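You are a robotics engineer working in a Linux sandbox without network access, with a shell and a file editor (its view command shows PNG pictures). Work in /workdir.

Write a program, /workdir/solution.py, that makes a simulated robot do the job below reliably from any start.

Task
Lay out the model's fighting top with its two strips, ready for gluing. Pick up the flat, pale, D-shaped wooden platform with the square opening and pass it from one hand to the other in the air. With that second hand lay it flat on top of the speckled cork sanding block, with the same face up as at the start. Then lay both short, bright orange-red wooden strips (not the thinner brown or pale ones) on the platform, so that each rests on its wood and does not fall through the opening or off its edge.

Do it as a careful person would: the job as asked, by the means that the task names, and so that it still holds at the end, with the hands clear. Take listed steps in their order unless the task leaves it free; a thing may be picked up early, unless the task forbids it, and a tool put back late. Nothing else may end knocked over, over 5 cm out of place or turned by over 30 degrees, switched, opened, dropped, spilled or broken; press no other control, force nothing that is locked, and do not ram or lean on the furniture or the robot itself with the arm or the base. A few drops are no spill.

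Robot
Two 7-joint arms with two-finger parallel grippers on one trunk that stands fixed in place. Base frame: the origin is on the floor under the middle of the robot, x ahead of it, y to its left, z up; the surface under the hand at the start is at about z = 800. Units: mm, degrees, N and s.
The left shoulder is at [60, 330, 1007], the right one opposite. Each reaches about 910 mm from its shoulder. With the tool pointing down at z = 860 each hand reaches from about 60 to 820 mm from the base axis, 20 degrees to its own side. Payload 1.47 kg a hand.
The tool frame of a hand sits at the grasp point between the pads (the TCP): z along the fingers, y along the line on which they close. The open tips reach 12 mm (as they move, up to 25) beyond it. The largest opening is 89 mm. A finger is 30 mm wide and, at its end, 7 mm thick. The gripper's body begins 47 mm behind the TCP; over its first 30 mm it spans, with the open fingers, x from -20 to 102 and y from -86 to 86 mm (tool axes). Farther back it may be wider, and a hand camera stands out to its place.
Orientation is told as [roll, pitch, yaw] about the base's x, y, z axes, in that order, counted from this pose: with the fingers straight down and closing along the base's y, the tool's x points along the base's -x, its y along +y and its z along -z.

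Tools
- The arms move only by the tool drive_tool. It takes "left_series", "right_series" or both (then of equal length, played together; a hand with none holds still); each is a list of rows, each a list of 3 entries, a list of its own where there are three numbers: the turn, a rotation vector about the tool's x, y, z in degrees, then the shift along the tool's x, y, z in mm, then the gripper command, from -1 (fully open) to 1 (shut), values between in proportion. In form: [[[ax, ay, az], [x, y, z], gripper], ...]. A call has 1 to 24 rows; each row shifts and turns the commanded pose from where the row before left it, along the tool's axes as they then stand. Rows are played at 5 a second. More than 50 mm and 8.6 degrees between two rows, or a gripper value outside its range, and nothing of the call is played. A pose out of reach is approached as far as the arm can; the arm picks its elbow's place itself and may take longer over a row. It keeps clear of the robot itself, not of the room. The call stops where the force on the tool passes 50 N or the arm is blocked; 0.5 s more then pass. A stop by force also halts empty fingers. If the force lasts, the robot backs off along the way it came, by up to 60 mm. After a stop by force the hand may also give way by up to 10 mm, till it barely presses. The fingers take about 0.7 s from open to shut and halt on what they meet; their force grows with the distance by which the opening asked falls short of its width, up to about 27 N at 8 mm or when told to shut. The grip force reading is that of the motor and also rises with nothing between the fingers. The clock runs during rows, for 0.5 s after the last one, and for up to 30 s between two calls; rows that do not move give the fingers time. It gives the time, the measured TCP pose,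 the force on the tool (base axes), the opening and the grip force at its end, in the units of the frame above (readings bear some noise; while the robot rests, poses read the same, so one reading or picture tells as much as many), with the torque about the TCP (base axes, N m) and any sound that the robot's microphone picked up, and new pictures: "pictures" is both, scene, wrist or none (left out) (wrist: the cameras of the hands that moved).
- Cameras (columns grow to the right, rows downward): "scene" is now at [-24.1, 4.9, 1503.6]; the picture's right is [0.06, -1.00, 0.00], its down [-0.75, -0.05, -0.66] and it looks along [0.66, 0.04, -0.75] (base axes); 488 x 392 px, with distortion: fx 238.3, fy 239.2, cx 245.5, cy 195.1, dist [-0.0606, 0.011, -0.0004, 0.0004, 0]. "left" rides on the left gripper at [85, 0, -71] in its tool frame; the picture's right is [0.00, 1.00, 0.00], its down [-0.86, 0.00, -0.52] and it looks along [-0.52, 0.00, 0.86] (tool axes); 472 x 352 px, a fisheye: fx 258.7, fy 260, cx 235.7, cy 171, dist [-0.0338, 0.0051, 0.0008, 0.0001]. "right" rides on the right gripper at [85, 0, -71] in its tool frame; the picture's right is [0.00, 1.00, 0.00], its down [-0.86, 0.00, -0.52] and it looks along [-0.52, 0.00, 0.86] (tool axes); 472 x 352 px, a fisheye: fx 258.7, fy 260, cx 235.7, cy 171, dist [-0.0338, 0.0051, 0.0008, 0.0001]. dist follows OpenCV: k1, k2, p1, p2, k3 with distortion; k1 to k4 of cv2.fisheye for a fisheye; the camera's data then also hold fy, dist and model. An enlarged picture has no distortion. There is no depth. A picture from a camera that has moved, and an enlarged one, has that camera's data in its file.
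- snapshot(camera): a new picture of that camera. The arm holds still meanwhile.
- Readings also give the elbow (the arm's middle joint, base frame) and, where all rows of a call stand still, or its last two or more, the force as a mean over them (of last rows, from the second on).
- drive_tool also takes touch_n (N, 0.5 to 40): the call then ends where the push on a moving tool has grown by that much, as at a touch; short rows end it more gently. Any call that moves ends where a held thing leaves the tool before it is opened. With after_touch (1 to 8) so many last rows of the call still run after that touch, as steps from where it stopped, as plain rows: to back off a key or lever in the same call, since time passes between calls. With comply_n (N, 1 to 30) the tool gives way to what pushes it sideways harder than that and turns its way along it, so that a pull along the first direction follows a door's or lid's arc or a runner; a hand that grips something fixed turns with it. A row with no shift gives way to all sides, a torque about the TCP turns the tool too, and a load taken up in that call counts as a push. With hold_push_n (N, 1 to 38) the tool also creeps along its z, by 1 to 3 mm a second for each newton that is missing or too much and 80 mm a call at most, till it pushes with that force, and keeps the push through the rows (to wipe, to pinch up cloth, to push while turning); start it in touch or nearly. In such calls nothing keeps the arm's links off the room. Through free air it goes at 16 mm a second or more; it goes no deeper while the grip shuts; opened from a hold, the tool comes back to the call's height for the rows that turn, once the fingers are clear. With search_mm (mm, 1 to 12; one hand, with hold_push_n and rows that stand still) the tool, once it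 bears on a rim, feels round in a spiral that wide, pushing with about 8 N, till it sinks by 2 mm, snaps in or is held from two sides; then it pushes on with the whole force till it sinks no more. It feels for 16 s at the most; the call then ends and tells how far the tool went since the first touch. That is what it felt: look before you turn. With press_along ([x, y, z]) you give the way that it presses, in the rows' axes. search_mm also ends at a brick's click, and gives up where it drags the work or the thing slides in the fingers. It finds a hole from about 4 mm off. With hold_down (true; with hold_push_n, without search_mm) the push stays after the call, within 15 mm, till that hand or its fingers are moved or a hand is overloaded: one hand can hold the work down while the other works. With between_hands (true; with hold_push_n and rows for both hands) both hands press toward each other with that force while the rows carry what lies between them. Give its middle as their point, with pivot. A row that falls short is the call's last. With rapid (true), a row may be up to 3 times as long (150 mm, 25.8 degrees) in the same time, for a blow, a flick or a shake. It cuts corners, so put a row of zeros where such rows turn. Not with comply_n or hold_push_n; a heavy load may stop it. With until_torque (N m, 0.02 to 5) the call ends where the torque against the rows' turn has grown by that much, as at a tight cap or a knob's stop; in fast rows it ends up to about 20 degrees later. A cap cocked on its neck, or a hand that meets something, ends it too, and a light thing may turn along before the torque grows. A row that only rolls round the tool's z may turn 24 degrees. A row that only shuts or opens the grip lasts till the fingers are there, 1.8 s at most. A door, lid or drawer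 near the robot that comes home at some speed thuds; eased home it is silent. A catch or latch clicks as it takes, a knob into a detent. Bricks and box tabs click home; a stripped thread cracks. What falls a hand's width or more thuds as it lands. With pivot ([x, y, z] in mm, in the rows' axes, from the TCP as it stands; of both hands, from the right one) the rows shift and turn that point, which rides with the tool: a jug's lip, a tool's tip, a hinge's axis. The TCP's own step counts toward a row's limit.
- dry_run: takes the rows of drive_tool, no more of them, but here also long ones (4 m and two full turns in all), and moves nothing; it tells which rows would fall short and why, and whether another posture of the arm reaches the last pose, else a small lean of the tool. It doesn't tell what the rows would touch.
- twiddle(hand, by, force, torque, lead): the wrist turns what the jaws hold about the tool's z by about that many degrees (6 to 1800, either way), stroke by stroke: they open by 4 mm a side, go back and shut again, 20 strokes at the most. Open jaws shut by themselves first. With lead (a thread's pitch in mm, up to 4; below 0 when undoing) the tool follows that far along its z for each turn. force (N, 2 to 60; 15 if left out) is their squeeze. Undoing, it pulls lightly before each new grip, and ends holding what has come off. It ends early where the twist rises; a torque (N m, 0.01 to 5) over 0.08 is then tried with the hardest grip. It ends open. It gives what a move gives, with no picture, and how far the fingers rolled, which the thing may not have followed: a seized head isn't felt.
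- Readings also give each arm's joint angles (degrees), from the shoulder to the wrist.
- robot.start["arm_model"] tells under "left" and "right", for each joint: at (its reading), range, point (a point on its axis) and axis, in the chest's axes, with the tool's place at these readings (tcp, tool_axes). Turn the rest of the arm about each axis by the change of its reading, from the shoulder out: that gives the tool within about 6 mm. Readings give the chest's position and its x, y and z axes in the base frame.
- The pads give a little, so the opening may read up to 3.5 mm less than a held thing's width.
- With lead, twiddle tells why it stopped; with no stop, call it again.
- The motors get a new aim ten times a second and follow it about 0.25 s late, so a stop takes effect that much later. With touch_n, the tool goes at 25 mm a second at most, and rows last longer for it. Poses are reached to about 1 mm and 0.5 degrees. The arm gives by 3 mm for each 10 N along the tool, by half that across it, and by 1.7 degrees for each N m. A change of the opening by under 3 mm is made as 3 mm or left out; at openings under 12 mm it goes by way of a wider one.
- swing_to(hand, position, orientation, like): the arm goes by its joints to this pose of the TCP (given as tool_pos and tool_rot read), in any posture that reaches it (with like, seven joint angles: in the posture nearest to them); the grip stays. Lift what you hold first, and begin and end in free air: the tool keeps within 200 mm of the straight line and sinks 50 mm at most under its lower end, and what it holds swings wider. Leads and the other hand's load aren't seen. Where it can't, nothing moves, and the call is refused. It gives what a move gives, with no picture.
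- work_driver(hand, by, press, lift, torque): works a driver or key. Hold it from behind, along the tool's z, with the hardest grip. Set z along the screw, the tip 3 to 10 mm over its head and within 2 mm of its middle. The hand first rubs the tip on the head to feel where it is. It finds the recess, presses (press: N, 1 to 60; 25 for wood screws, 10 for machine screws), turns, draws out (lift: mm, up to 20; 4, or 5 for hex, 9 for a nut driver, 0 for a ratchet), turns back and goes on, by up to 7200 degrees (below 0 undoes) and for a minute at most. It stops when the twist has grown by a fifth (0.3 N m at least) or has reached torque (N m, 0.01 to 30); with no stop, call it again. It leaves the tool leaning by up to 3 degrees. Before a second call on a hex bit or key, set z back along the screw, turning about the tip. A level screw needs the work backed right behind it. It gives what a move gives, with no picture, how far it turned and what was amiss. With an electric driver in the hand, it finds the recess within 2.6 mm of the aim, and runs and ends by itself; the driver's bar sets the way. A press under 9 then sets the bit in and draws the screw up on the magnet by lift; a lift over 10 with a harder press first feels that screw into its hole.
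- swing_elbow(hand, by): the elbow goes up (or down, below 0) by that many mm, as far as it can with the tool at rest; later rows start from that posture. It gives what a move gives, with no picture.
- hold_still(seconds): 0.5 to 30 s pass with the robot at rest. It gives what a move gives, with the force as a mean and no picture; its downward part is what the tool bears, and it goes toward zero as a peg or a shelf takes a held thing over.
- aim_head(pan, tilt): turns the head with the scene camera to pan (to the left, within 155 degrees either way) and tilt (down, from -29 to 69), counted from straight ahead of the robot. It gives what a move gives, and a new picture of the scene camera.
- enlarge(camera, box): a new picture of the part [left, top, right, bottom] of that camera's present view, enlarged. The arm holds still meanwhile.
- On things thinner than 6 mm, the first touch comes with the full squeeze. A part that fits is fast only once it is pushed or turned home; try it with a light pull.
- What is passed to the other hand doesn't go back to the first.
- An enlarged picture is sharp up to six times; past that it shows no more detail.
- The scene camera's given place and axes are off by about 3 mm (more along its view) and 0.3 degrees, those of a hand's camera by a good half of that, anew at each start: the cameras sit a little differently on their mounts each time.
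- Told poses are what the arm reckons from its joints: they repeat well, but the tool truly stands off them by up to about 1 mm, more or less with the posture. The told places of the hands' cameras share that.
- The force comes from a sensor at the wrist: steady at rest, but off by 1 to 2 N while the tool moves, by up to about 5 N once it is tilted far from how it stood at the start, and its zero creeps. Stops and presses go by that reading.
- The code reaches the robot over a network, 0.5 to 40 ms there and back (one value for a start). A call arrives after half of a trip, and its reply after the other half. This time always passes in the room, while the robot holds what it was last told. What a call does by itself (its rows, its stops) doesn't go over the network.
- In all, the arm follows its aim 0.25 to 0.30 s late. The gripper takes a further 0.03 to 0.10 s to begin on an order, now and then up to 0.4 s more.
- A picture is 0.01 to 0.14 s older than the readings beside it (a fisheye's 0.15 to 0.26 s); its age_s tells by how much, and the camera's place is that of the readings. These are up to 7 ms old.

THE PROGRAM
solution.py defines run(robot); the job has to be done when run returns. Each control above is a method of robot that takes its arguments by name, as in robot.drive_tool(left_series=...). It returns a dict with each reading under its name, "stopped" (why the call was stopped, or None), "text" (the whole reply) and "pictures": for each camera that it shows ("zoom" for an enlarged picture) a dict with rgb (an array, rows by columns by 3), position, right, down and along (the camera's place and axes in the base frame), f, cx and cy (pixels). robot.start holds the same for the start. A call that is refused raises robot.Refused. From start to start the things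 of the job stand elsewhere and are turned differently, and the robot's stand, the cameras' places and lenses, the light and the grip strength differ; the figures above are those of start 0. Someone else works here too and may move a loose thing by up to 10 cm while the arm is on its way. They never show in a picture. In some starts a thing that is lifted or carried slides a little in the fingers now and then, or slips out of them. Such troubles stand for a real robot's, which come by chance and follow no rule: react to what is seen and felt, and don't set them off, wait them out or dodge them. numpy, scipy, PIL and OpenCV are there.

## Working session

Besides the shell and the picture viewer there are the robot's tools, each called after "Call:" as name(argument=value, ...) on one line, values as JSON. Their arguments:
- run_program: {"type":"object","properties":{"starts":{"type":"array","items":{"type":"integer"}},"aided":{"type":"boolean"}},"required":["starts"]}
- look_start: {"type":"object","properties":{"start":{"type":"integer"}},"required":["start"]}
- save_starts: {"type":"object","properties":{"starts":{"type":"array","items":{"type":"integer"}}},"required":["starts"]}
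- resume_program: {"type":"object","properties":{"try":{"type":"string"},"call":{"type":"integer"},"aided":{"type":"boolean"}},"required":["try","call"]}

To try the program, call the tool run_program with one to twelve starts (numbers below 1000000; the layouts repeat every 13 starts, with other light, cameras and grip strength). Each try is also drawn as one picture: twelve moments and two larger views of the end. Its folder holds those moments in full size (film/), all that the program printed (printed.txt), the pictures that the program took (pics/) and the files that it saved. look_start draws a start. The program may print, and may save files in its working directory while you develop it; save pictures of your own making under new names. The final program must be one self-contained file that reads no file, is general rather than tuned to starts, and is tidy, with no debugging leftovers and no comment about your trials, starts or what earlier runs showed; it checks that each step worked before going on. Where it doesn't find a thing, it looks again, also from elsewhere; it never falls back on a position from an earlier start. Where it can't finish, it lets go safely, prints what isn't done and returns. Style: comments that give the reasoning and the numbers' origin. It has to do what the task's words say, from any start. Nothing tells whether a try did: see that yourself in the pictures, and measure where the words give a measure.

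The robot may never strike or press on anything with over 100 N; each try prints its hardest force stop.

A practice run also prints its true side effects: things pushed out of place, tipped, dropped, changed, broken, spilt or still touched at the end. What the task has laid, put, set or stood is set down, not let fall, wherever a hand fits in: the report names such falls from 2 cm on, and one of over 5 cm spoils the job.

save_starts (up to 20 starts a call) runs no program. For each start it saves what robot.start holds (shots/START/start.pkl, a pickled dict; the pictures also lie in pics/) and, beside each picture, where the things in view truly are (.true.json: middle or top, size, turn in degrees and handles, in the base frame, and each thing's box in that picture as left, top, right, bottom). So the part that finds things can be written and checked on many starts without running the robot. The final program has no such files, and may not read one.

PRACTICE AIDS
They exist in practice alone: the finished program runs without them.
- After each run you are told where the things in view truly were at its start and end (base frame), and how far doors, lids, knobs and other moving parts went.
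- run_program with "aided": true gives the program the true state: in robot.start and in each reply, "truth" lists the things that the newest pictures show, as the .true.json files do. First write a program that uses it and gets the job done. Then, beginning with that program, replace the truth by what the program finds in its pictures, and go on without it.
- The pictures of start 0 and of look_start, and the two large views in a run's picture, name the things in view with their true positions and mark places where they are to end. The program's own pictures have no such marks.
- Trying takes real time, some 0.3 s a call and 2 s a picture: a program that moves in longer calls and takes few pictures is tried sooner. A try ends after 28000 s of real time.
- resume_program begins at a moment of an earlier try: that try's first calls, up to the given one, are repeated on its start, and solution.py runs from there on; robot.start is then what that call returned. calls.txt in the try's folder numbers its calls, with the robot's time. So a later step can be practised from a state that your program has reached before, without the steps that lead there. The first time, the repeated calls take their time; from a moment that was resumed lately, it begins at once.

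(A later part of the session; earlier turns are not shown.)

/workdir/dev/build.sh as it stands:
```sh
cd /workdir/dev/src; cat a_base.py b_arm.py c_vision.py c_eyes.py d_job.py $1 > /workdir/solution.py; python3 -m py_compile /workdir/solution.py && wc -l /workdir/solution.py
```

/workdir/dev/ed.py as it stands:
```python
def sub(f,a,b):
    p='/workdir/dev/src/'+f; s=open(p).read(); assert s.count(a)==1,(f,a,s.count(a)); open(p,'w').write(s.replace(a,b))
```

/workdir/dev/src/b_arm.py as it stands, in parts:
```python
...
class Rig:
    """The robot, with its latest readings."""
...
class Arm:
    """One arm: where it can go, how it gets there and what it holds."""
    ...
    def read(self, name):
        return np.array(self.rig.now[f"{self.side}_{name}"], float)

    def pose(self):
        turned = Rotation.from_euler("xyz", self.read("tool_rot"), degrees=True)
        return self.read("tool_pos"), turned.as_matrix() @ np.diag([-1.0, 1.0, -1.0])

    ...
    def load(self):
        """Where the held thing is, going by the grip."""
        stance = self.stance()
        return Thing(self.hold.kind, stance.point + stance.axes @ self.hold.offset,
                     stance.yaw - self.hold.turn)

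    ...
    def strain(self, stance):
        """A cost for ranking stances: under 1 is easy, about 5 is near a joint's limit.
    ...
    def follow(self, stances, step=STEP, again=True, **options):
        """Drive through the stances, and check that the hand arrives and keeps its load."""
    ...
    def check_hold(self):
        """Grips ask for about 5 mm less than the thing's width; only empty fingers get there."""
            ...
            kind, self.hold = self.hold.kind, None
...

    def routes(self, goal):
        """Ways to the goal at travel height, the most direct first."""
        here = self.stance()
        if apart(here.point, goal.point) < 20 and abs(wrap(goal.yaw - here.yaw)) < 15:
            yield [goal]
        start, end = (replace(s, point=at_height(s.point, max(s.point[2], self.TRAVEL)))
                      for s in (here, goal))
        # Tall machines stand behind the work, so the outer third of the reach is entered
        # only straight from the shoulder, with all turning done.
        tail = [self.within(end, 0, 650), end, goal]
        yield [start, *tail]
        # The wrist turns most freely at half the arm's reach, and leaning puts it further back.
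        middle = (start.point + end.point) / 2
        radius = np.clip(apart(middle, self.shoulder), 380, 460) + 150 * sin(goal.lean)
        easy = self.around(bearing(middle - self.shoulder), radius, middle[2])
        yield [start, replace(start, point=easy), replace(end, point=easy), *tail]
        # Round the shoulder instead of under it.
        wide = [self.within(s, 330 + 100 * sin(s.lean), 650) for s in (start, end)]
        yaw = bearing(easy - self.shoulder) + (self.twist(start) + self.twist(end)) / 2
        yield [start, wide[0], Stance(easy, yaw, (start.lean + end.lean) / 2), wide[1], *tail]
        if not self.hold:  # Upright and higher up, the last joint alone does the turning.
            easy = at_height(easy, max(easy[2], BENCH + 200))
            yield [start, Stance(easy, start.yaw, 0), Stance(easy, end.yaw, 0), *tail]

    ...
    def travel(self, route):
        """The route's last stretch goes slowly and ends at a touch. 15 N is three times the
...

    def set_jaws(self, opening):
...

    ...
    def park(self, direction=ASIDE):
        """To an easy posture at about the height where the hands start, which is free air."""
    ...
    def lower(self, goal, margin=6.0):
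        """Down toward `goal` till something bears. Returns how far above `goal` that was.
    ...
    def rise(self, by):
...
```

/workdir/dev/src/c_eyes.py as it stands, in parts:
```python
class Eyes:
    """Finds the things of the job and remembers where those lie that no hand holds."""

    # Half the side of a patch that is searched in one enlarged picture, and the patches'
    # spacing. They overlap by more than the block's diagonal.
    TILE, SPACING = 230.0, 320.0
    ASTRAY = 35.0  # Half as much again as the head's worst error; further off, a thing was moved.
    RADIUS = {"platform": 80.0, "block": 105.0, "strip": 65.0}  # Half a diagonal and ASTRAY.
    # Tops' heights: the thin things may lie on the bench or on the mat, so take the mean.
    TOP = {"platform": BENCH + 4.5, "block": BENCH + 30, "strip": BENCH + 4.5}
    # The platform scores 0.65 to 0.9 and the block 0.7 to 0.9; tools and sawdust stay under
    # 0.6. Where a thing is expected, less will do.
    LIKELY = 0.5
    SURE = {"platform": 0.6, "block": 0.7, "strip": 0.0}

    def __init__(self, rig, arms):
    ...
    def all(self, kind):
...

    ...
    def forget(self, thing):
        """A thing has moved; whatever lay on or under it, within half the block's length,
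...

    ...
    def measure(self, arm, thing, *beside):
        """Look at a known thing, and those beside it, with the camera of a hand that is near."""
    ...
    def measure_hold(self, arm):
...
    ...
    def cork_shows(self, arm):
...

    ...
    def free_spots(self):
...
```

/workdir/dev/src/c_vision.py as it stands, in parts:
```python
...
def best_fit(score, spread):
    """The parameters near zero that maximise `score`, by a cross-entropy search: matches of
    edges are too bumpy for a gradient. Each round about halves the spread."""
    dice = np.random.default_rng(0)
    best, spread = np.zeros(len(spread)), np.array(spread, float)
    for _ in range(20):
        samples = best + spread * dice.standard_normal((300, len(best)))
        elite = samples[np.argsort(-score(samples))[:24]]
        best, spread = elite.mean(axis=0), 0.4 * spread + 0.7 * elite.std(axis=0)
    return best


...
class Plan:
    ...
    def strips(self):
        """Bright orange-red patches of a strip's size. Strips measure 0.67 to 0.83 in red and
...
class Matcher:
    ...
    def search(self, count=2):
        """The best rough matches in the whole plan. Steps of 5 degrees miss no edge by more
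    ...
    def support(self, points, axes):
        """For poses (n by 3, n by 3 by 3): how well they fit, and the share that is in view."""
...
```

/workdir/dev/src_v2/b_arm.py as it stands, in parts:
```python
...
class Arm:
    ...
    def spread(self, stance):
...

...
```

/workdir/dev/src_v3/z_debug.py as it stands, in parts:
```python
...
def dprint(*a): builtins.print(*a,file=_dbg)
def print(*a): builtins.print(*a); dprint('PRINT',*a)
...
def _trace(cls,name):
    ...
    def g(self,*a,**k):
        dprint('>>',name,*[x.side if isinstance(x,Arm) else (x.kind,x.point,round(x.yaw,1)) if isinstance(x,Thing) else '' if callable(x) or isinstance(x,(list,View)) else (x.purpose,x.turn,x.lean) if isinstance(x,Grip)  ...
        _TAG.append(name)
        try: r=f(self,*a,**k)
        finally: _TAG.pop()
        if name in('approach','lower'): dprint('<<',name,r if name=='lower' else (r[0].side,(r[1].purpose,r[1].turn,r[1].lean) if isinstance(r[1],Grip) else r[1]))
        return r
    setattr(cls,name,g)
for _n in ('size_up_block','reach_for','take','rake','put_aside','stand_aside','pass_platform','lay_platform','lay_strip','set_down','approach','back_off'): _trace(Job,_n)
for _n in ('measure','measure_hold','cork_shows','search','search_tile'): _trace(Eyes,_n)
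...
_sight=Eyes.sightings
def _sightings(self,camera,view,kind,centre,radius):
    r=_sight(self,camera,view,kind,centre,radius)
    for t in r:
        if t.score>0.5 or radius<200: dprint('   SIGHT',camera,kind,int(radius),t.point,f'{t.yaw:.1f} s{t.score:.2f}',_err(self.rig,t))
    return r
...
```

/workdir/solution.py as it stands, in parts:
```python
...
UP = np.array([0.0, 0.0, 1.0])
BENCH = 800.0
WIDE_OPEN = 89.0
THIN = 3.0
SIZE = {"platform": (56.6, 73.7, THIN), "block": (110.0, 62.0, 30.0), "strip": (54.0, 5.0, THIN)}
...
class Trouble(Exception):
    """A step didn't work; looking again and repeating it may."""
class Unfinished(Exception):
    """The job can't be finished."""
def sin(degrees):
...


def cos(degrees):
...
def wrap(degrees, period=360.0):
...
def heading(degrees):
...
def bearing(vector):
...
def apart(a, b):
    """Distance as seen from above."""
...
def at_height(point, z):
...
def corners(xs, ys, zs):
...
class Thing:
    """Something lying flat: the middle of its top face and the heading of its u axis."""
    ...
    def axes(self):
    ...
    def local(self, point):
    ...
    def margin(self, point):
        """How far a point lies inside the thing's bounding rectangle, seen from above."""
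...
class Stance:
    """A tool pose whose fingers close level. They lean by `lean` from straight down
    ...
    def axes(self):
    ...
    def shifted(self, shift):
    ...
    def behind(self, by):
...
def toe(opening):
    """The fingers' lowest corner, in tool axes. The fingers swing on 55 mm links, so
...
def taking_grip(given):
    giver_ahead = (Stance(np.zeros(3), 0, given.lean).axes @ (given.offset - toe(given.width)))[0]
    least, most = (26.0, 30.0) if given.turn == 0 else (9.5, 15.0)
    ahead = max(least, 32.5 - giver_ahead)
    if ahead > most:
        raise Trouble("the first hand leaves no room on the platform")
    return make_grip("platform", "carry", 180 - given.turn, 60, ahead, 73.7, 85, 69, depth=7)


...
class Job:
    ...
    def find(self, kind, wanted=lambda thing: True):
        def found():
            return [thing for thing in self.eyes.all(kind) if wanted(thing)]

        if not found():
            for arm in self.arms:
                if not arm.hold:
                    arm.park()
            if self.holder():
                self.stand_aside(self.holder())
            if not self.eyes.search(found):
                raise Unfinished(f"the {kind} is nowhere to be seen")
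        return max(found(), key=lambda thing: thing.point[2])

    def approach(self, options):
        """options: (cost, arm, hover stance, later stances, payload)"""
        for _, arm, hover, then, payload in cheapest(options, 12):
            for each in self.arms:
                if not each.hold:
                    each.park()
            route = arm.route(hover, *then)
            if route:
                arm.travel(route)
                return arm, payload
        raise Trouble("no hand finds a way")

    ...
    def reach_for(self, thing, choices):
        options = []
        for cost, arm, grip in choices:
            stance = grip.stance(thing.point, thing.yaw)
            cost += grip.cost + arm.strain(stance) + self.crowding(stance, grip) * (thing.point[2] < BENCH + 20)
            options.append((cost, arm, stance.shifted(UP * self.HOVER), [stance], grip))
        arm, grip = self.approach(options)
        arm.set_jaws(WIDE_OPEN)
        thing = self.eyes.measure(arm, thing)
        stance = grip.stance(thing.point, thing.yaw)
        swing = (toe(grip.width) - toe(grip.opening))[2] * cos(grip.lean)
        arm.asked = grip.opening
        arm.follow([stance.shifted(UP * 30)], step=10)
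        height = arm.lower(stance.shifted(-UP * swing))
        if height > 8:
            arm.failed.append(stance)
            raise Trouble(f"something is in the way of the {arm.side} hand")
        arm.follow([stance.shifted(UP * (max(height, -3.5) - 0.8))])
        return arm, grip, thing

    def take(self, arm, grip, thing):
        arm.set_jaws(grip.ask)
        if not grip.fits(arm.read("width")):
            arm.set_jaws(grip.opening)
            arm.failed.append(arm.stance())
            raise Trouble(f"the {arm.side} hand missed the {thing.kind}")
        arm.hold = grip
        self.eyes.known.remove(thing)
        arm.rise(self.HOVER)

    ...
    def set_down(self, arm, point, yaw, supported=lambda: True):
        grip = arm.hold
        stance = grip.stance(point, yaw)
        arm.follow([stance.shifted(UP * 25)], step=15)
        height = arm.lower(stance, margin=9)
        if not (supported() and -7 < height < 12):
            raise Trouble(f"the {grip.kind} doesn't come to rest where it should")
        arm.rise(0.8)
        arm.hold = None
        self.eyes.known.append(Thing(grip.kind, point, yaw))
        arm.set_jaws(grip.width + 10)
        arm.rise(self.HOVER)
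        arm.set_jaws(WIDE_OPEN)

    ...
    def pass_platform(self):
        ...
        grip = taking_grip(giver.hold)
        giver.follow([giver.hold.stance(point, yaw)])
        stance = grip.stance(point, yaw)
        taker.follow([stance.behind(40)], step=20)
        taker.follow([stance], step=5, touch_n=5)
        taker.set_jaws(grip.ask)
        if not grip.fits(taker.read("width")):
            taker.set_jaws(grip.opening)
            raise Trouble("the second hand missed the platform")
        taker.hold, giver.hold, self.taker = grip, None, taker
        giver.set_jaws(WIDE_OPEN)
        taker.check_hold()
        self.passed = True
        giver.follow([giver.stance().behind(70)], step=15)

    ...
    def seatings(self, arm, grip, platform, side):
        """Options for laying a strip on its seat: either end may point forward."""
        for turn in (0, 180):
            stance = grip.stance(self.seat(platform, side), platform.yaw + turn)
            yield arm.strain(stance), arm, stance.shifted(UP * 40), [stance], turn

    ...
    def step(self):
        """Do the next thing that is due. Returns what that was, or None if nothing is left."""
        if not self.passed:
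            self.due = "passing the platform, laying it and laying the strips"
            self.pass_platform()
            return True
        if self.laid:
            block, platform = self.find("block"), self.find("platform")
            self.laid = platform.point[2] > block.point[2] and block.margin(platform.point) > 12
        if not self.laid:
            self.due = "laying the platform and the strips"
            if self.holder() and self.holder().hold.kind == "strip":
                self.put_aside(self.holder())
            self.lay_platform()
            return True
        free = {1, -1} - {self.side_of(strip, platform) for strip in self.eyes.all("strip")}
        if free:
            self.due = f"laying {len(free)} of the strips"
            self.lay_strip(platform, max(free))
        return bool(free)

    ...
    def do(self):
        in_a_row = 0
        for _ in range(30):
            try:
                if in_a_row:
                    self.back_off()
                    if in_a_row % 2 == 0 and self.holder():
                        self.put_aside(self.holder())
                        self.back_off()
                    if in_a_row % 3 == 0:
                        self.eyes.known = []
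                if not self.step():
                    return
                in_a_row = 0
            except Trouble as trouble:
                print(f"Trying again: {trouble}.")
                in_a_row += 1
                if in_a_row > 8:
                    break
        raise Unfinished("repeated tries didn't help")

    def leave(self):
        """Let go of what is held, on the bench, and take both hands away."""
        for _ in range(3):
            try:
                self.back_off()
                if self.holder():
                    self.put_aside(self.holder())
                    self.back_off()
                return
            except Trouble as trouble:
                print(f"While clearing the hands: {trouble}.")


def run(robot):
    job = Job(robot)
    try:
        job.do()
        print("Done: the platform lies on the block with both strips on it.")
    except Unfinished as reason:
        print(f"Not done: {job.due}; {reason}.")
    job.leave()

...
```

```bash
        spread = [1.5, 1.5, 0.02 * height, 0, 0, 3] if kind == "platform" else [6, 6, 0, 0, 0, 4]
        matcher = Matcher(kind, plan, least_shown)
        return [matcher.fit(guess, spread)[0] for guess in matcher.search()]

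    def confirm(self, camera, view, thing, **options):
        """The thing as a close view shows it, or None if it isn't there. Of several matches
        the one wins that has shifted and turned least; 20 mm or 90 degrees cost 0.1."""
        best, seen = self.LIKELY, None
        for other in self.sightings(camera, view, thing.kind, thing.point, self.RADIUS[thing.kind], **options):
            turn = wrap(other.yaw - thing.yaw, PERIOD[thing.kind])
            distance = apart(other.point, thing.point)
            merit = other.score - distance / 200 - abs(turn) / 900
            if distance < self.ASTRAY and merit > best:
                best, seen = merit, replace(other, yaw=thing.yaw + turn)
        return seen

    def measure(self, arm, thing, *beside):
        """Look at a known thing, and those beside it, with the camera of a hand that is near."""
        view = self.enlarge(arm.side, self.snapshot(arm.side), thing.point, self.RADIUS[thing.kind])
        seen = [self.confirm(arm.side, view, each) for each in (thing, *beside)]
        self.known = [each for each in self.known if each not in (thing, *beside)]
        for each, found in zip((thing, *beside), seen):
            if not found:
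                self.forget(each)
                raise Trouble(f"the {each.kind} isn't where it was")
        self.known += seen
        if abs(seen[0].yaw - thing.yaw) > 15:  # Too much for the way that the hand has planned.
            raise Trouble(f"the {thing.kind} has turned")
        return seen[0]

    def measure_hold(self, arm):
        """The grip on the platform as it is now: it may have slid along the pads or tipped
        between them."""
        grip, stance, load = arm.hold, arm.stance(), arm.load()
        view = self.enlarge(arm.side, self.snapshot(arm.side), load.point, 55)
        pivot = at_height(stance.point + stance.axes @ toe(grip.width), load.point[2])
        matcher = Matcher("platform", self.plan(arm.side, view, load.point, 60, 0.5), 0.33)
        # A fit that may tip always matches a little better, so it has to win clearly.
        fits = [matcher.fit(load, [4, 1.5, 2, 0, tip, 0], stance.yaw, pivot) for tip in (0, 8, 20)]
        seen, pitch = max(fits, key=lambda fit: fit[0].score - 0.05 * (fit[1] != 0))
        if seen.score < self.SURE["platform"]:
            raise Trouble(f"the platform sits askew in the {arm.side} hand")
        offset = (seen.point - stance.point) @ stance.axes * [1, 0, 1]  # The pads centre it.
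        return replace(grip, offset=offset, lean=stance.lean + pitch)

    def cork_shows(self, arm):
        """Whether cork shows all over the held platform's opening, 6 mm in from its edges."""
        load = arm.load()
        plan = Plan(self.enlarge(arm.side, self.snapshot(arm.side), load.point, 40), load.point, 25, 0.5)
        places = load.point + corners((-8, 0, 8), (-9, 0, 9), (0,)) @ load.axes.T
        return lookup(plan.speckle().astype(np.float32), plan.cells(places)[None]).min() > 0.7

    def lookouts(self):
        """The cameras to search with, each named once it stands in a new place: the head,
        then each free hand from two places over the bench and from its side, then the head
        turned either way."""
        yield "scene"
        for arm in sorted(self.arms, key=lambda arm: apart(arm.shoulder, self.hint)):
            for direction in () if arm.hold else (20, -20, arm.ASIDE):
                arm.park(direction)
                yield arm.side
        for turn in (40, -40):
            self.rig.call("aim_head", pan=self.pan + turn, tilt=self.tilt)
            yield "scene"

    def tiles(self, whole):
        """The middles of the patches that are in view, ahead and about in reach, the likeliest
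        first."""
        steps = np.arange(-4, 5) * self.SPACING
        grid = self.hint + corners(steps, steps, (0,)) @ Thing("block", self.hint, self.pan).axes.T
        centres = [centre for centre in grid
                   if min(apart(centre, arm.shoulder) for arm in self.arms) < 1000
                   and centre @ heading(self.pan) > 100
                   and whole.shows(centre + corners((-80, 80), (-80, 80), (0,))).any()]
        return sorted(centres, key=lambda centre: apart(centre, self.hint))

    def settled(self, thing, view):
        """A strip's sighting assumes the bench's height; its line of sight may end higher."""
        for base in self.all("platform") + self.all("block"):
            point = view.along_ray(thing.point, base.point[2] + THIN)
            if thing.kind == "strip" and base.margin(point) > 0:
                return replace(thing, point=point)
        return thing

    def search(self, enough):
        """Look for all that is missing till `enough()`. Returns whether that came true."""
        if abs(self.rig.now["head pan, tilt"][0] - self.pan) > 5:
            self.rig.call("aim_head", pan=self.pan, tilt=self.tilt)
        for count, camera in enumerate(self.lookouts()):
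            whole, old = self.snapshot(camera), self.known[:]
            if count == 0 and not any(arm.hold for arm in self.arms):
                self.bench = Plan(whole, at_height(500 * heading(self.pan), BENCH), 600, 3)
            for centre in self.tiles(whole):
                # The nine nearest patches are searched for the other things too, while at it.
                near = apart(centre, self.hint) < 1.5 * self.SPACING
                if any(map(self.missing, COUNT)) and (near or not enough()):
                    self.search_tile(camera, whole, centre)
            self.known = [thing if thing in old else self.settled(thing, whole) for thing in self.known]
            if enough():
                return True
        return False

    def search_tile(self, camera, whole, centre):
        view = self.enlarge(camera, whole, centre, self.TILE)
        for kind in filter(self.missing, COUNT):
            for guess in self.sightings(camera, view, kind, at_height(centre, self.TOP[kind]), self.TILE):
                # Within half a strip's length of a known strip, it is the same one.
                fresh = all(apart(whole.along_ray(guess.point, other.point[2]), other.point) > 25
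                            for other in self.all(kind))
                if fresh and self.missing(kind) and guess.score > self.LIKELY + 0.05:
                    self.examine(camera, whole, guess)

    def examine(self, camera, whole, guess):
        """Take a guess for known if it bears a closer look."""
        close = self.enlarge(camera, whole, guess.point, self.RADIUS[guess.kind])
        heights, options = [self.TOP[guess.kind]], {}
        if guess.kind == "platform":
            heights.append(self.TOP["block"] + THIN)
            options["least_shown"] = 0.7  # Any corner passes for a third of its outline.
        seen = [self.confirm(camera, close, replace(guess, point=close.along_ray(guess.point, z)), **options)
                for z in heights]
        best = max(filter(None, seen), key=lambda thing: thing.score, default=None)
        if best and best.score > self.SURE[guess.kind]:
            self.known.append(best)

    def free_spots(self):
        """Places on the bare bench, 30 mm apart, with room all round for the open hand's
        fingers (52 mm) and the head's error."""
        room = 75
        clearance = cv2.distanceTransform(np.uint8(self.bench.bare_bench()), cv2.DIST_L2, 5)
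        rows, columns = np.nonzero(clearance[::10, ::10] * self.bench.mm > room)
        spots = [self.bench.place(10 * column, 10 * row) for row, column in zip(rows, columns)]
        return [spot for spot in spots if all(thing.margin(spot) < -room for thing in self.known)]
E
```

```text
(no output)
```

```bash
cd /workdir; cat > dev/src/d_job.py <<'E'


# ---------------------------------------------------------------------------- grips

@dataclass(frozen=True, eq=False)
class Grip:
    """A way for a hand to hold a thing."""
    kind: str
    purpose: str  # "pass", "carry" or "rake"
    turn: float  # The hand's yaw less the thing's.
    lean: float
    offset: np.ndarray  # The middle of the thing's top, in tool axes.
    width: float  # Of the thing, between the pads.
    opening: float  # On the way down: 5 mm or more to spare a side, for the camera's error.
    ask: float  # The opening that holds it: about 5 mm under its width gives over 20 N.
    cost: float = 0.0  # On the scale of Arm.strain.

    def stance(self, point, yaw):
        stance = Stance(point, yaw + self.turn, self.lean)
        return stance.shifted(-stance.axes @ self.offset)

    def fits(self, reading):
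        return abs(reading - self.width) < 3  # The pads give by about that much.


def make_grip(kind, purpose, turn, lean, ahead, width, opening, ask, depth=0.0, cost=0.0):
    """The thing's middle lies `ahead` of the fingers' lowest corner, its underside `depth` above."""
    offset = toe(width) + [ahead, 0, THIN + depth] @ Stance(np.zeros(3), 0, lean).axes
    return Grip(kind, purpose, turn, lean, offset, width, opening, ask, cost)


def patch_middle(lean):
    """A leaning pad meets a 3 mm edge in a triangle; this far ahead of the lowest corner
    lies its centroid, but never beyond the middle of the finger."""
    return min(15.0, (cos(lean) ** 2 - sin(lean) ** 2) / max(sin(lean) * cos(lean), 1e-3))


# The platform's sides are straight from u = -6 to 28. To pass it, the first hand takes one
# end of that stretch and leans away from the other as far as its body clears the bench.
PASSING_GRIPS = [make_grip("platform", "pass", 0, 58, 7.0, 73.7, 84, 69),
                 make_grip("platform", "pass", 180, 58, 23.5, 73.7, 84, 69, cost=0.5)]
# Otherwise it is held near its balance point, rather by the straight sides than by the round
# front. Leaning adds reach, but needs more room and leaves less of the pad on the edge.
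CARRYING_GRIPS = (
    [make_grip("platform", "carry", turn, lean, patch_middle(lean) - 5 * cos(turn), 73.7, 84, 69, cost=lean / 30)
     for lean in (20, 32, 45, 55) for turn in (0, 180)]
    + [make_grip("platform", "carry", turn, lean, patch_middle(lean), 56.6, 66, 52, cost=1 + lean / 30)
       for lean in (20, 32, 45, 55) for turn in (90, -90)])
# The pads end 1.5 mm short of the rounded fingertips. Upright, they could ride up over a
# strip; a lean of 10 degrees brings their corners down.
STRIP_GRIPS = [make_grip("strip", "carry", turn, lean, patch_middle(lean), 5, 20, 0, cost=lean / 25)
               for lean in (10, 20, 33, 46, 60) for turn in (0, 180)]
# A far strip that lies crosswise leaves the hand no way to lean toward it. The fingertips can
# still go down behind it and pull it nearer. That is the last resort, hence the cost.
RAKES = [make_grip("strip", "rake", turn + skew, lean, -14 - abs(skew) / 3, 16, 16, 16,
                   cost=7 + lean / 15 + abs(skew) / 15)
         for lean in (30, 45, 58) for turn in (90, -90) for skew in (-45, -22, 0, 22, 45)]


def taking_grip(given):
    """The second hand's grip: from the opposite end, on what is left of the straight sides,
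    and 32.5 mm (a finger's width and a gap) from the first. In the air the pads can reach
    7 mm below the platform, which puts enough of them on its edge to keep it from tipping."""
    giver_ahead = (Stance(np.zeros(3), 0, given.lean).axes @ (given.offset - toe(given.width)))[0]
    least, most = (26.0, 30.0) if given.turn == 0 else (9.5, 15.0)
    ahead = max(least, 32.5 - giver_ahead)
    if ahead > most:
        raise Trouble("the first hand leaves no room on the platform")
    return make_grip("platform", "carry", 180 - given.turn, 60, ahead, 73.7, 85, 69, depth=7)


def cheapest(options, count):
    """The best of some tuples that begin with their cost."""
    possible = (option for option in options if option[0] < math.inf)
    return sorted(possible, key=lambda option: option[0])[:count]


# ---------------------------------------------------------------------------- the job

class Job:
    HOVER = 55.0  # Over a grip: clear of the block, and the thing fills the hand's picture.
    PASS_HEIGHT = BENCH + 75  # Room for the hands' bodies, and no far fall.
    # The bands beside the opening run from v = 15.6 to the rim at 34.4; this is their middle,
    # drawn in a little for the round front.
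    SEAT = 23.5
    # The hand's lowest points when it leans, in tool axes: finger links, body and wrist.
    UNDERSIDE = np.vstack([corners((-15,), (-50, 0, 50), (-30, -10)),
                           corners((-20,), (-86, 0, 86), (-47, -77)), corners((-45,), (0,), (-130, -170))])
    # A step takes under a minute and a smooth job four to six of them.
    MOST_STEPS, MOST_REPEATS = 30, 8

    def __init__(self, robot):
        self.rig = Rig(robot)
        self.arms = [Arm(self.rig, side) for side in ("left", "right")]
        self.eyes = Eyes(self.rig, self.arms)
        self.block = None  # The block, as a hand has measured it.
        self.taker = None  # The second hand, once it has had the platform.
        self.passed = self.laid = False
        self.detours = 0  # How often the present thing has been put aside.
        self.due = "passing the platform, laying it and laying the strips"

    def other(self, arm):
        return self.arms[arm is self.arms[0]]

    def holder(self):
        return next((arm for arm in self.arms if arm.hold), None)

    def park_free_hands(self):
        for arm in self.arms:
            if not arm.hold:
                arm.park()

    def detour_cost(self, kind):
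        """For putting a thing aside to take it anew: more than two stances near a limit, and
        more again each time, so that it can't go on for ever."""
        return {"platform": 12, "strip": 10}[kind] + 5 * self.detours

    def find(self, kind, wanted=lambda thing: True):
        """The topmost wanted thing of this kind; looks for one if none is known."""
        def found():
            return [thing for thing in self.eyes.all(kind) if wanted(thing)]

        if not found():
            self.park_free_hands()
            if self.holder():
                self.stand_aside(self.holder())
            if not self.eyes.search(found):
                raise Unfinished(f"the {kind} is nowhere to be seen")
        return max(found(), key=lambda thing: thing.point[2])

    def approach(self, options):
        """Options are tuples of cost, arm, a stance to go to, stances that must be possible
        after it, and a label. Goes to the cheapest that has a way; returns its arm and label."""
        for _, arm, hover, then, label in cheapest(options, 12):
            self.park_free_hands()
            route = arm.route(hover, *then)
            if route:
                arm.travel(route)
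                return arm, label
        raise Trouble("no hand finds a way")

    def size_up_block(self):
        """The head places things to 2 cm only, and a loaded hand sees little of what is under
        it, so a free hand takes a close look at the block."""
        if self.find("block") is not self.block:
            self.block, options = self.find("block"), []
            for arm in self.arms:
                yaw = bearing(self.block.point - arm.shoulder)
                # From 100 mm above, these leans and distances have it in mid-picture.
                for lean, ahead in () if arm.hold else ((30, 55), (55, 105)):
                    stance = Stance(self.block.point + 100 * UP - ahead * heading(yaw), yaw, lean)
                    options.append((arm.strain(stance) + lean / 30, arm, stance, [], None))
            arm, _ = self.approach(options)
            self.block = self.eyes.measure(arm, self.block)
        return self.block

    def grip_cost(self, arm, grip, point, yaw):
        """For taking or setting down a thing there. Beside the block, the hand has to keep
        about a centimetre from it."""
        stance = grip.stance(point, yaw)
        half = grip.opening / 2 + 7  # A finger is 7 mm thick.
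        tips = corners((-15, 15), (-half, half), (toe(grip.opening)[2],))
        hand = stance.point + np.vstack([tips, self.UNDERSIDE]) @ stance.axes.T
        crowded = (point[2] < self.block.point[2] - 10
                   and ((self.block.margin(hand) > -8) & (hand[:, 2] < self.block.point[2] + 10)).any())
        return grip.cost + arm.strain(stance) + 20 * crowded

    def reach_for(self, thing, choices):
        """Stand the open fingers round a thing, by the best of the choices of cost, arm and
        grip. Returns arm, grip and the thing as measured on the way."""
        options = []
        for cost, arm, grip in choices:
            stance = grip.stance(thing.point, thing.yaw)
            cost += self.grip_cost(arm, grip, thing.point, thing.yaw)
            options.append((cost, arm, stance.shifted(UP * self.HOVER), [stance], grip))
        arm, grip = self.approach(options)
        arm.set_jaws(WIDE_OPEN)
        thing = self.eyes.measure(arm, thing)
        stance = grip.stance(thing.point, thing.yaw)
        arm.asked = grip.opening
        arm.follow([stance.shifted(UP * 30)], step=10)
        # The tips move out as they close, so open ones touch the bench that much later.
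        closing = (toe(grip.width) - toe(grip.opening))[2] * cos(grip.lean)
        height = arm.lower(stance.shifted(-UP * closing))
        if height > 8:  # More than the mat and the thing itself would explain.
            arm.failed.append(stance)
            raise Trouble(f"something is in the way of the {arm.side} hand")
        # Pressed 0.8 mm into the touch, about 3 N, the tips stay down as they close.
        arm.follow([stance.shifted(UP * (max(height, -3.5) - 0.8))])
        return arm, grip, thing

    def take(self, arm, grip, thing):
        arm.set_jaws(grip.ask)
        if not grip.fits(arm.read("width")):
            arm.set_jaws(grip.opening)
            arm.failed.append(arm.stance())
            raise Trouble(f"the {arm.side} hand missed the {thing.kind}")
        arm.hold = grip
        self.eyes.known.remove(thing)
        arm.rise(self.HOVER)

    def rake(self, arm, grip, strip):
        """Pull a strip toward the robot, just far enough for an upright hand to take it."""
        here = arm.stance()
        way = -heading(here.yaw)
        gap = (strip.point - here.point - here.axes @ toe(grip.width)) @ way - SIZE["strip"][1]
        for pull in range(50, 160, 10):
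            raked = Thing("strip", strip.point + way * pull, here.yaw + 90)
            if min(arm.strain(plain.stance(raked.point, raked.yaw)) for plain in STRIP_GRIPS[:4]) < 2:
                break
        # With most of the press taken off, the tips just brush the mat.
        arm.follow([here.shifted(UP * 0.6 + way * (gap + pull))], step=4, touch_n=10)
        self.eyes.known[self.eyes.known.index(strip)] = raked  # Measured before it is taken.
        arm.follow([arm.stance().shifted(UP * self.HOVER - way * 25)], step=15)

    def set_down(self, arm, point, yaw, check=lambda: None):
        """Lower the held thing till it bears, and let go only if `check` raises no Trouble."""
        grip = arm.hold
        stance = grip.stance(point, yaw)
        arm.follow([stance.shifted(UP * 25)], step=15)
        height = arm.lower(stance, margin=9)
        check()
        # No touch means no support. It may come early by the 7 mm that fingers reach below
        # their load, and by the errors.
        if not -7 < height < 12:
            raise Trouble(f"the {grip.kind} doesn't come to rest where it should")
        arm.rise(0.8)  # Takes the press off, so that the opening fingers drag nothing along.
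        arm.hold = None
        self.eyes.known.append(Thing(grip.kind, point, yaw))
        arm.set_jaws(grip.width + 10)  # Wider, they could sweep a strip off the platform.
        arm.rise(self.HOVER)
        arm.set_jaws(WIDE_OPEN)

    def put_aside(self, arm, choices=None):
        """Set the held thing down on the bare bench, where one of the choices of cost, arm and
        grip takes it up most easily. That counts double; 10 cm or a quarter turn count 1."""
        grips = PASSING_GRIPS if arm.hold.kind == "platform" else STRIP_GRIPS
        choices = cheapest(choices or [(0, arm, grip) for grip in grips], 8)
        options, here = [], arm.stance()
        for spot in self.eyes.free_spots():
            point = spot + UP * THIN
            for twist in range(-90, 91, 30):
                yaw = bearing(point - arm.shoulder) + twist - arm.hold.turn
                stance = arm.hold.stance(point, yaw)
                cost = (self.grip_cost(arm, arm.hold, point, yaw)
                        + apart(point, here.point) / 100 + abs(wrap(stance.yaw - here.yaw)) / 90)
                if cost < math.inf:
                    cost += 2 * min(more + self.grip_cost(next_arm, grip, point, yaw)
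                                    for more, next_arm, grip in choices)
                    options.append((cost, arm, stance.shifted(UP * self.HOVER), [stance], (point, yaw)))
        self.set_down(arm, *self.approach(options)[1])
        self.detours += 1

    def stand_aside(self, arm):
        """Take a loaded hand about 35 degrees out of the head's line of sight, but keep it
        over the bench in case its load slips."""
        options = []
        for spot in self.eyes.free_spots():
            stance = Stance(at_height(spot, arm.TRAVEL), bearing(spot - arm.shoulder), arm.hold.lean)
            aside = arm.outward * (bearing(spot) - bearing(self.eyes.hint))
            options.append((arm.strain(stance) + abs(aside - 35) / 5, arm, stance, [], None))
        self.approach(options)

    def layings(self, arm, grip, block):
        """Options for laying the platform on the block. Best is lengthwise: the platform is
        wider than the block, so the fingers pass down beside it. Otherwise they land on the
        cork first, and the platform goes 5 mm further to have its free end on it too."""
        for turn in range(0, 360, 45):
            yaw = block.yaw + turn
            straddles = (turn + grip.turn) % 180 == 0 and grip.width > SIZE["block"][1]
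            point = block.point + UP * THIN + (0 if straddles else 5) * heading(yaw + grip.turn)
            stance = grip.stance(point, yaw)
            cost = arm.strain(stance) + (0 if straddles else 10 if turn % 90 else 8)
            yield cost, arm, stance.shifted(UP * 40), [stance], (point, yaw)

    def laying_cost(self, arm, grip, block, *first):
        """Of the best laying to which the parked arm has a way, through the stances `first`."""
        for cost, _, hover, then, _ in cheapest(self.layings(arm, grip, block), 4):
            if arm.route(*first, hover, *then):
                return cost
        return 100.0  # Dearer than any stance, but still worth trying if there is nothing else.

    def fetch_platform(self, block):
        """Get the platform into a passing grip of the hand whose partner can lay it best. If
        no such grip reaches it, carry it to where one does. Returns that hand once it is so."""
        self.park_free_hands()
        lay = {arm: self.laying_cost(self.other(arm), taking_grip(PASSING_GRIPS[0]), block)
               for arm in self.arms if arm is not self.taker}
        passing = [(cost, arm, grip) for arm, cost in lay.items() for grip in PASSING_GRIPS]
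        if not self.holder():
            detour = min(lay.values()) + self.detour_cost("platform")
            carrying = [(detour, arm, grip) for arm in self.arms for grip in CARRYING_GRIPS]
            self.take(*self.reach_for(self.find("platform"), passing + carrying))
        if self.holder().hold.purpose != "pass":
            self.put_aside(self.holder(), passing)
        return self.holder()

    def meetings(self, giver, taker, block):
        """Options for where the hands meet: over the bare bench, facing each other about
        across the robot, near both platform and block, and so that the taker can go on."""
        grip, here, places = taking_grip(giver.hold), giver.load().point, []
        for spot in self.eyes.free_spots():
            point = at_height(spot, self.PASS_HEIGHT)
            for across in range(-30, 31, 15):
                yaw = -90 * giver.outward + across - giver.hold.turn
                cost = (giver.strain(giver.hold.stance(point, yaw)) + taker.strain(grip.stance(point, yaw))
                        + (apart(point, here) + apart(point, block.point)) / 150)
                places.append((cost, point, yaw))
        for cost, point, yaw in cheapest(places, 12):
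            stance = grip.stance(point, yaw)
            cost += self.laying_cost(taker, grip, block, stance.behind(70), stance)
            yield cost, giver, giver.hold.stance(point, yaw), [], (point, yaw)

    def pass_platform(self):
        block = self.size_up_block()
        giver = self.fetch_platform(block)
        if not giver:
            return
        taker = self.other(giver)
        _, (point, yaw) = self.approach(self.meetings(giver, taker, block))
        # The taker waits 70 mm off, more than the platform's length, while the giver checks
        # how the platform sits and makes up for it.
        grip = taking_grip(giver.hold)
        taker.asked = grip.opening
        taker.travel(taker.route(grip.stance(point, yaw).behind(70), grip.stance(point, yaw)))
        giver.hold = self.eyes.measure_hold(giver)
        grip = taking_grip(giver.hold)
        giver.follow([giver.hold.stance(point, yaw)])
        stance = grip.stance(point, yaw)
        taker.follow([stance.behind(40)], step=20)
        taker.follow([stance], step=5, touch_n=5)
        taker.set_jaws(grip.ask)
        if not grip.fits(taker.read("width")):
            taker.set_jaws(grip.opening)
            raise Trouble("the second hand missed the platform")
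        taker.hold, giver.hold, self.taker = grip, None, taker
        giver.set_jaws(WIDE_OPEN)
        taker.check_hold()
        self.passed, self.detours = True, 0
        giver.follow([giver.stance().behind(70)], step=15)

    def lay_platform(self):
        """Only the second hand has the platform from the pass on, also after a slip."""
        def check_cork():
            if not self.eyes.cork_shows(arm):
                self.eyes.forget(block)
                raise Trouble("the block isn't under the platform")

        arm, block = self.taker, self.size_up_block()
        if not arm.hold:
            choices = [(min(way[0] for way in self.layings(arm, grip, block)), arm, grip)
                       for grip in CARRYING_GRIPS]
            self.take(*self.reach_for(self.find("platform"), choices))
        _, (point, yaw) = self.approach(self.layings(arm, arm.hold, block))
        arm.hold = self.eyes.measure_hold(arm)
        self.set_down(arm, point, yaw, check_cork)
        self.laid, self.detours = True, 0
        self.eyes.measure(arm, self.find("platform"), block)
        self.block = self.find("block")

    def seat(self, platform, side):
        """Where a strip's top belongs; 1.5 mm toward the back, away from the round front."""
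        return platform.point + platform.axes @ [1.5, side * self.SEAT, THIN]

    def seatings(self, arm, grip, platform, side):
        """Options for laying a strip on its seat: either end may point forward."""
        for turn in (0, 180):
            stance = grip.stance(self.seat(platform, side), platform.yaw + turn)
            yield arm.strain(stance), arm, stance.shifted(UP * 40), [stance], turn

    def side_of(self, strip, platform):
        """The side of the opening on which a strip lies securely, or 0: its middle is at
        least half its width inside the band, and it runs about along it."""
        u, v, _ = platform.local(strip.point)
        secure = abs(u) < 14 and 18 < abs(v) < 32 and abs(wrap(strip.yaw - platform.yaw, 180)) < 25
        return int(np.sign(v)) if secure else 0

    def strip_choices(self, strip, seating):
        """Choices for taking a strip. One that leads to no good seating costs a detour."""
        best = min(choice[0] for choice in seating)
        choices = [(min(cost, best + self.detour_cost("strip")), arm, grip) for cost, arm, grip in seating]
        if strip.point @ heading(self.eyes.pan) < 650:  # An upright hand reaches well beyond.
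            return choices
        choices += [(best, arm, rake) for arm in self.arms for rake in RAKES
                    if abs(arm.twist(rake.stance(strip.point, strip.yaw))) < 30]
        # This far back, a wrist that leans sideways would stand among the machines.
        return [(cost + (5 * sin(grip.lean) * sin(arm.twist(grip.stance(strip.point, strip.yaw)))) ** 2,
                 arm, grip) for cost, arm, grip in choices]

    def lay_strip(self, platform, side):
        def check_platform():
            # More than the hand's camera errs by, less than the band has to spare.
            if apart(self.eyes.measure(arm, platform).point, platform.point) > 5:
                raise Trouble("the platform has moved")

        seating = [(min(way[0] for way in self.seatings(arm, grip, platform, side)), arm, grip)
                   for arm in self.arms for grip in STRIP_GRIPS]
        if not self.holder():
            strip = self.find("strip", lambda strip: not self.side_of(strip, platform))
            arm, grip, strip = self.reach_for(strip, self.strip_choices(strip, seating))
            if grip.purpose == "rake":
                self.rake(arm, grip, strip)
                return
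            self.take(arm, grip, strip)
        arm = self.holder()
        options = list(self.seatings(arm, arm.hold, platform, side))
        if min(way[0] for way in options) > min(way[0] for way in seating) + self.detour_cost("strip"):
            self.put_aside(arm, seating)
            return
        _, turn = self.approach(options)
        platform = self.eyes.measure(arm, platform)
        self.set_down(arm, self.seat(platform, side), platform.yaw + turn, check_platform)
        self.detours = 0
        platform = self.find("platform")
        self.eyes.measure(arm, platform, *(strip for strip in self.eyes.all("strip")
                                           if platform.margin(strip.point) > 0))

    def step(self):
        """Do the next thing that is due, going by what was seen last. Returns False if nothing is."""
        if not self.passed:
            self.pass_platform()
            return True
        if self.laid:
            # With its middle 12 mm inside the block's edge it can't tip, even with the strips.
            block, platform = self.find("block"), self.find("platform")
            self.laid = platform.point[2] > block.point[2] and block.margin(platform.point) > 12
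        if not self.laid:
            self.due = "laying the platform and the strips"
            if self.holder() and self.holder().hold.kind == "strip":
                self.put_aside(self.holder())
            self.lay_platform()
            return True
        free = {1, -1} - {self.side_of(strip, platform) for strip in self.eyes.all("strip")}
        if free:
            self.due = f"laying {len(free)} of the strips"
            self.lay_strip(platform, max(free))
        return bool(free)

    def back_off(self):
        """Park the free hands and lift a loaded one clear."""
        for arm in self.arms:
            arm.check_hold()
        self.park_free_hands()
        for arm in self.arms:
            if not arm.hold:
                arm.set_jaws(WIDE_OPEN)
            elif arm.pose()[0][2] < arm.TRAVEL - 20:
                arm.rise(arm.TRAVEL - arm.pose()[0][2])

    def do(self):
        """Step on till nothing is due. After trouble the step is repeated; every second time
        with a fresh grip, every third time with everything sought anew."""
        repeats = 0
        for _ in range(self.MOST_STEPS):
            try:
                if repeats:
                    self.back_off()
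                    if repeats % 2 == 0 and self.holder():
                        self.put_aside(self.holder())
                        self.back_off()
                    if repeats % 3 == 0:
                        self.eyes.known = []
                if not self.step():
                    return
                repeats = 0
            except Trouble as trouble:
                print(f"Trying again: {trouble}.")
                repeats += 1
                if repeats > self.MOST_REPEATS:
                    break
        raise Unfinished("repeating it didn't help")

    def leave(self):
        """Set down whatever is still held and take both hands away."""
        for last_resort in (False, False, True, True):
            try:
                self.back_off()
                arm = self.holder()
                if arm and last_resort:  # No way to a free spot: straight down till it bears.
                    with suppress(Trouble):
                        arm.follow([replace(arm.stance(), point=at_height(arm.pose()[0], BENCH))],
                                   step=3, touch_n=3)
                    arm.hold = None
                    arm.set_jaws(WIDE_OPEN)
                elif arm:
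                    self.put_aside(arm)
                self.back_off()
                return
            except Trouble as trouble:
                print(f"While clearing the hands: {trouble}.")


def run(robot):
    job = Job(robot)
    try:
        job.do()
        print("Done: the platform lies on the block with both strips on it.")
    except Unfinished as reason:
        print(f"Not done: {job.due}; {reason}.")
    finally:
        job.leave()
E
PYTHONPATH=dev:$PYTHONPATH python3 - <<'E'
from ed import sub
sub('c_vision.py',''' for a gradient. Each round about halves the spread."""''',''' for a gradient."""''')
sub('c_eyes.py',"# Half as much again as the head's worst error; further off, a thing was moved.","# The head errs by up to 20 mm; a thing that is further off than this was moved.")
sub('c_eyes.py',"# Half a diagonal and ASTRAY.","# About half a diagonal plus ASTRAY.")
sub('b_arm.py',"outer third of the reach","last quarter of the reach")
E
cat dev/ed.py
python3 - <<'E'
p='/workdir/dev/src/z_debug.py'
s=open(p).read()
s=s.replace("def _sightings(self,camera,view,kind,centre,radius):\n    r=_sight(self,camera,view,kind,centre,radius)","def _sightings(self,camera,view,kind,centre,radius,**k):\n    r=_sight(self,camera,view,kind,centre,radius,**k)")
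s=s.replace("isinstance(x,(list,View))","isinstance(x,(list,View)) or hasattr(x,'__next__')")
s=s.replace("'pass_platform','lay_platform'","'pass_platform','fetch_platform','lay_platform'")
s+='''
_lc=Job.laying_cost
def _laying_cost(self,arm,grip,block,*first):
    r=_lc(self,arm,grip,block,*first); dprint('   laying_cost',arm.side,first[-1].point if first else '',round(r,1)); return r
Job.laying_cost=_laying_cost
'''
open(p,'w').write(s)
E
sh dev/build.sh z_debug.py; awk 'length>115{print FILENAME": "FNR": "length}' dev/src/[a-d]_*.py; python3 -m pyflakes solution.py 2>&1 | head
```

```text
def sub(f,a,b):
    p='/workdir/dev/src/'+f; s=open(p).read(); assert s.count(a)==1,(f,a,s.count(a)); open(p,'w').write(s.replace(a,b))
1416 /workdir/solution.py
dev/src/c_truth.py: 50: 123
python3.13: No module named pyflakes
```

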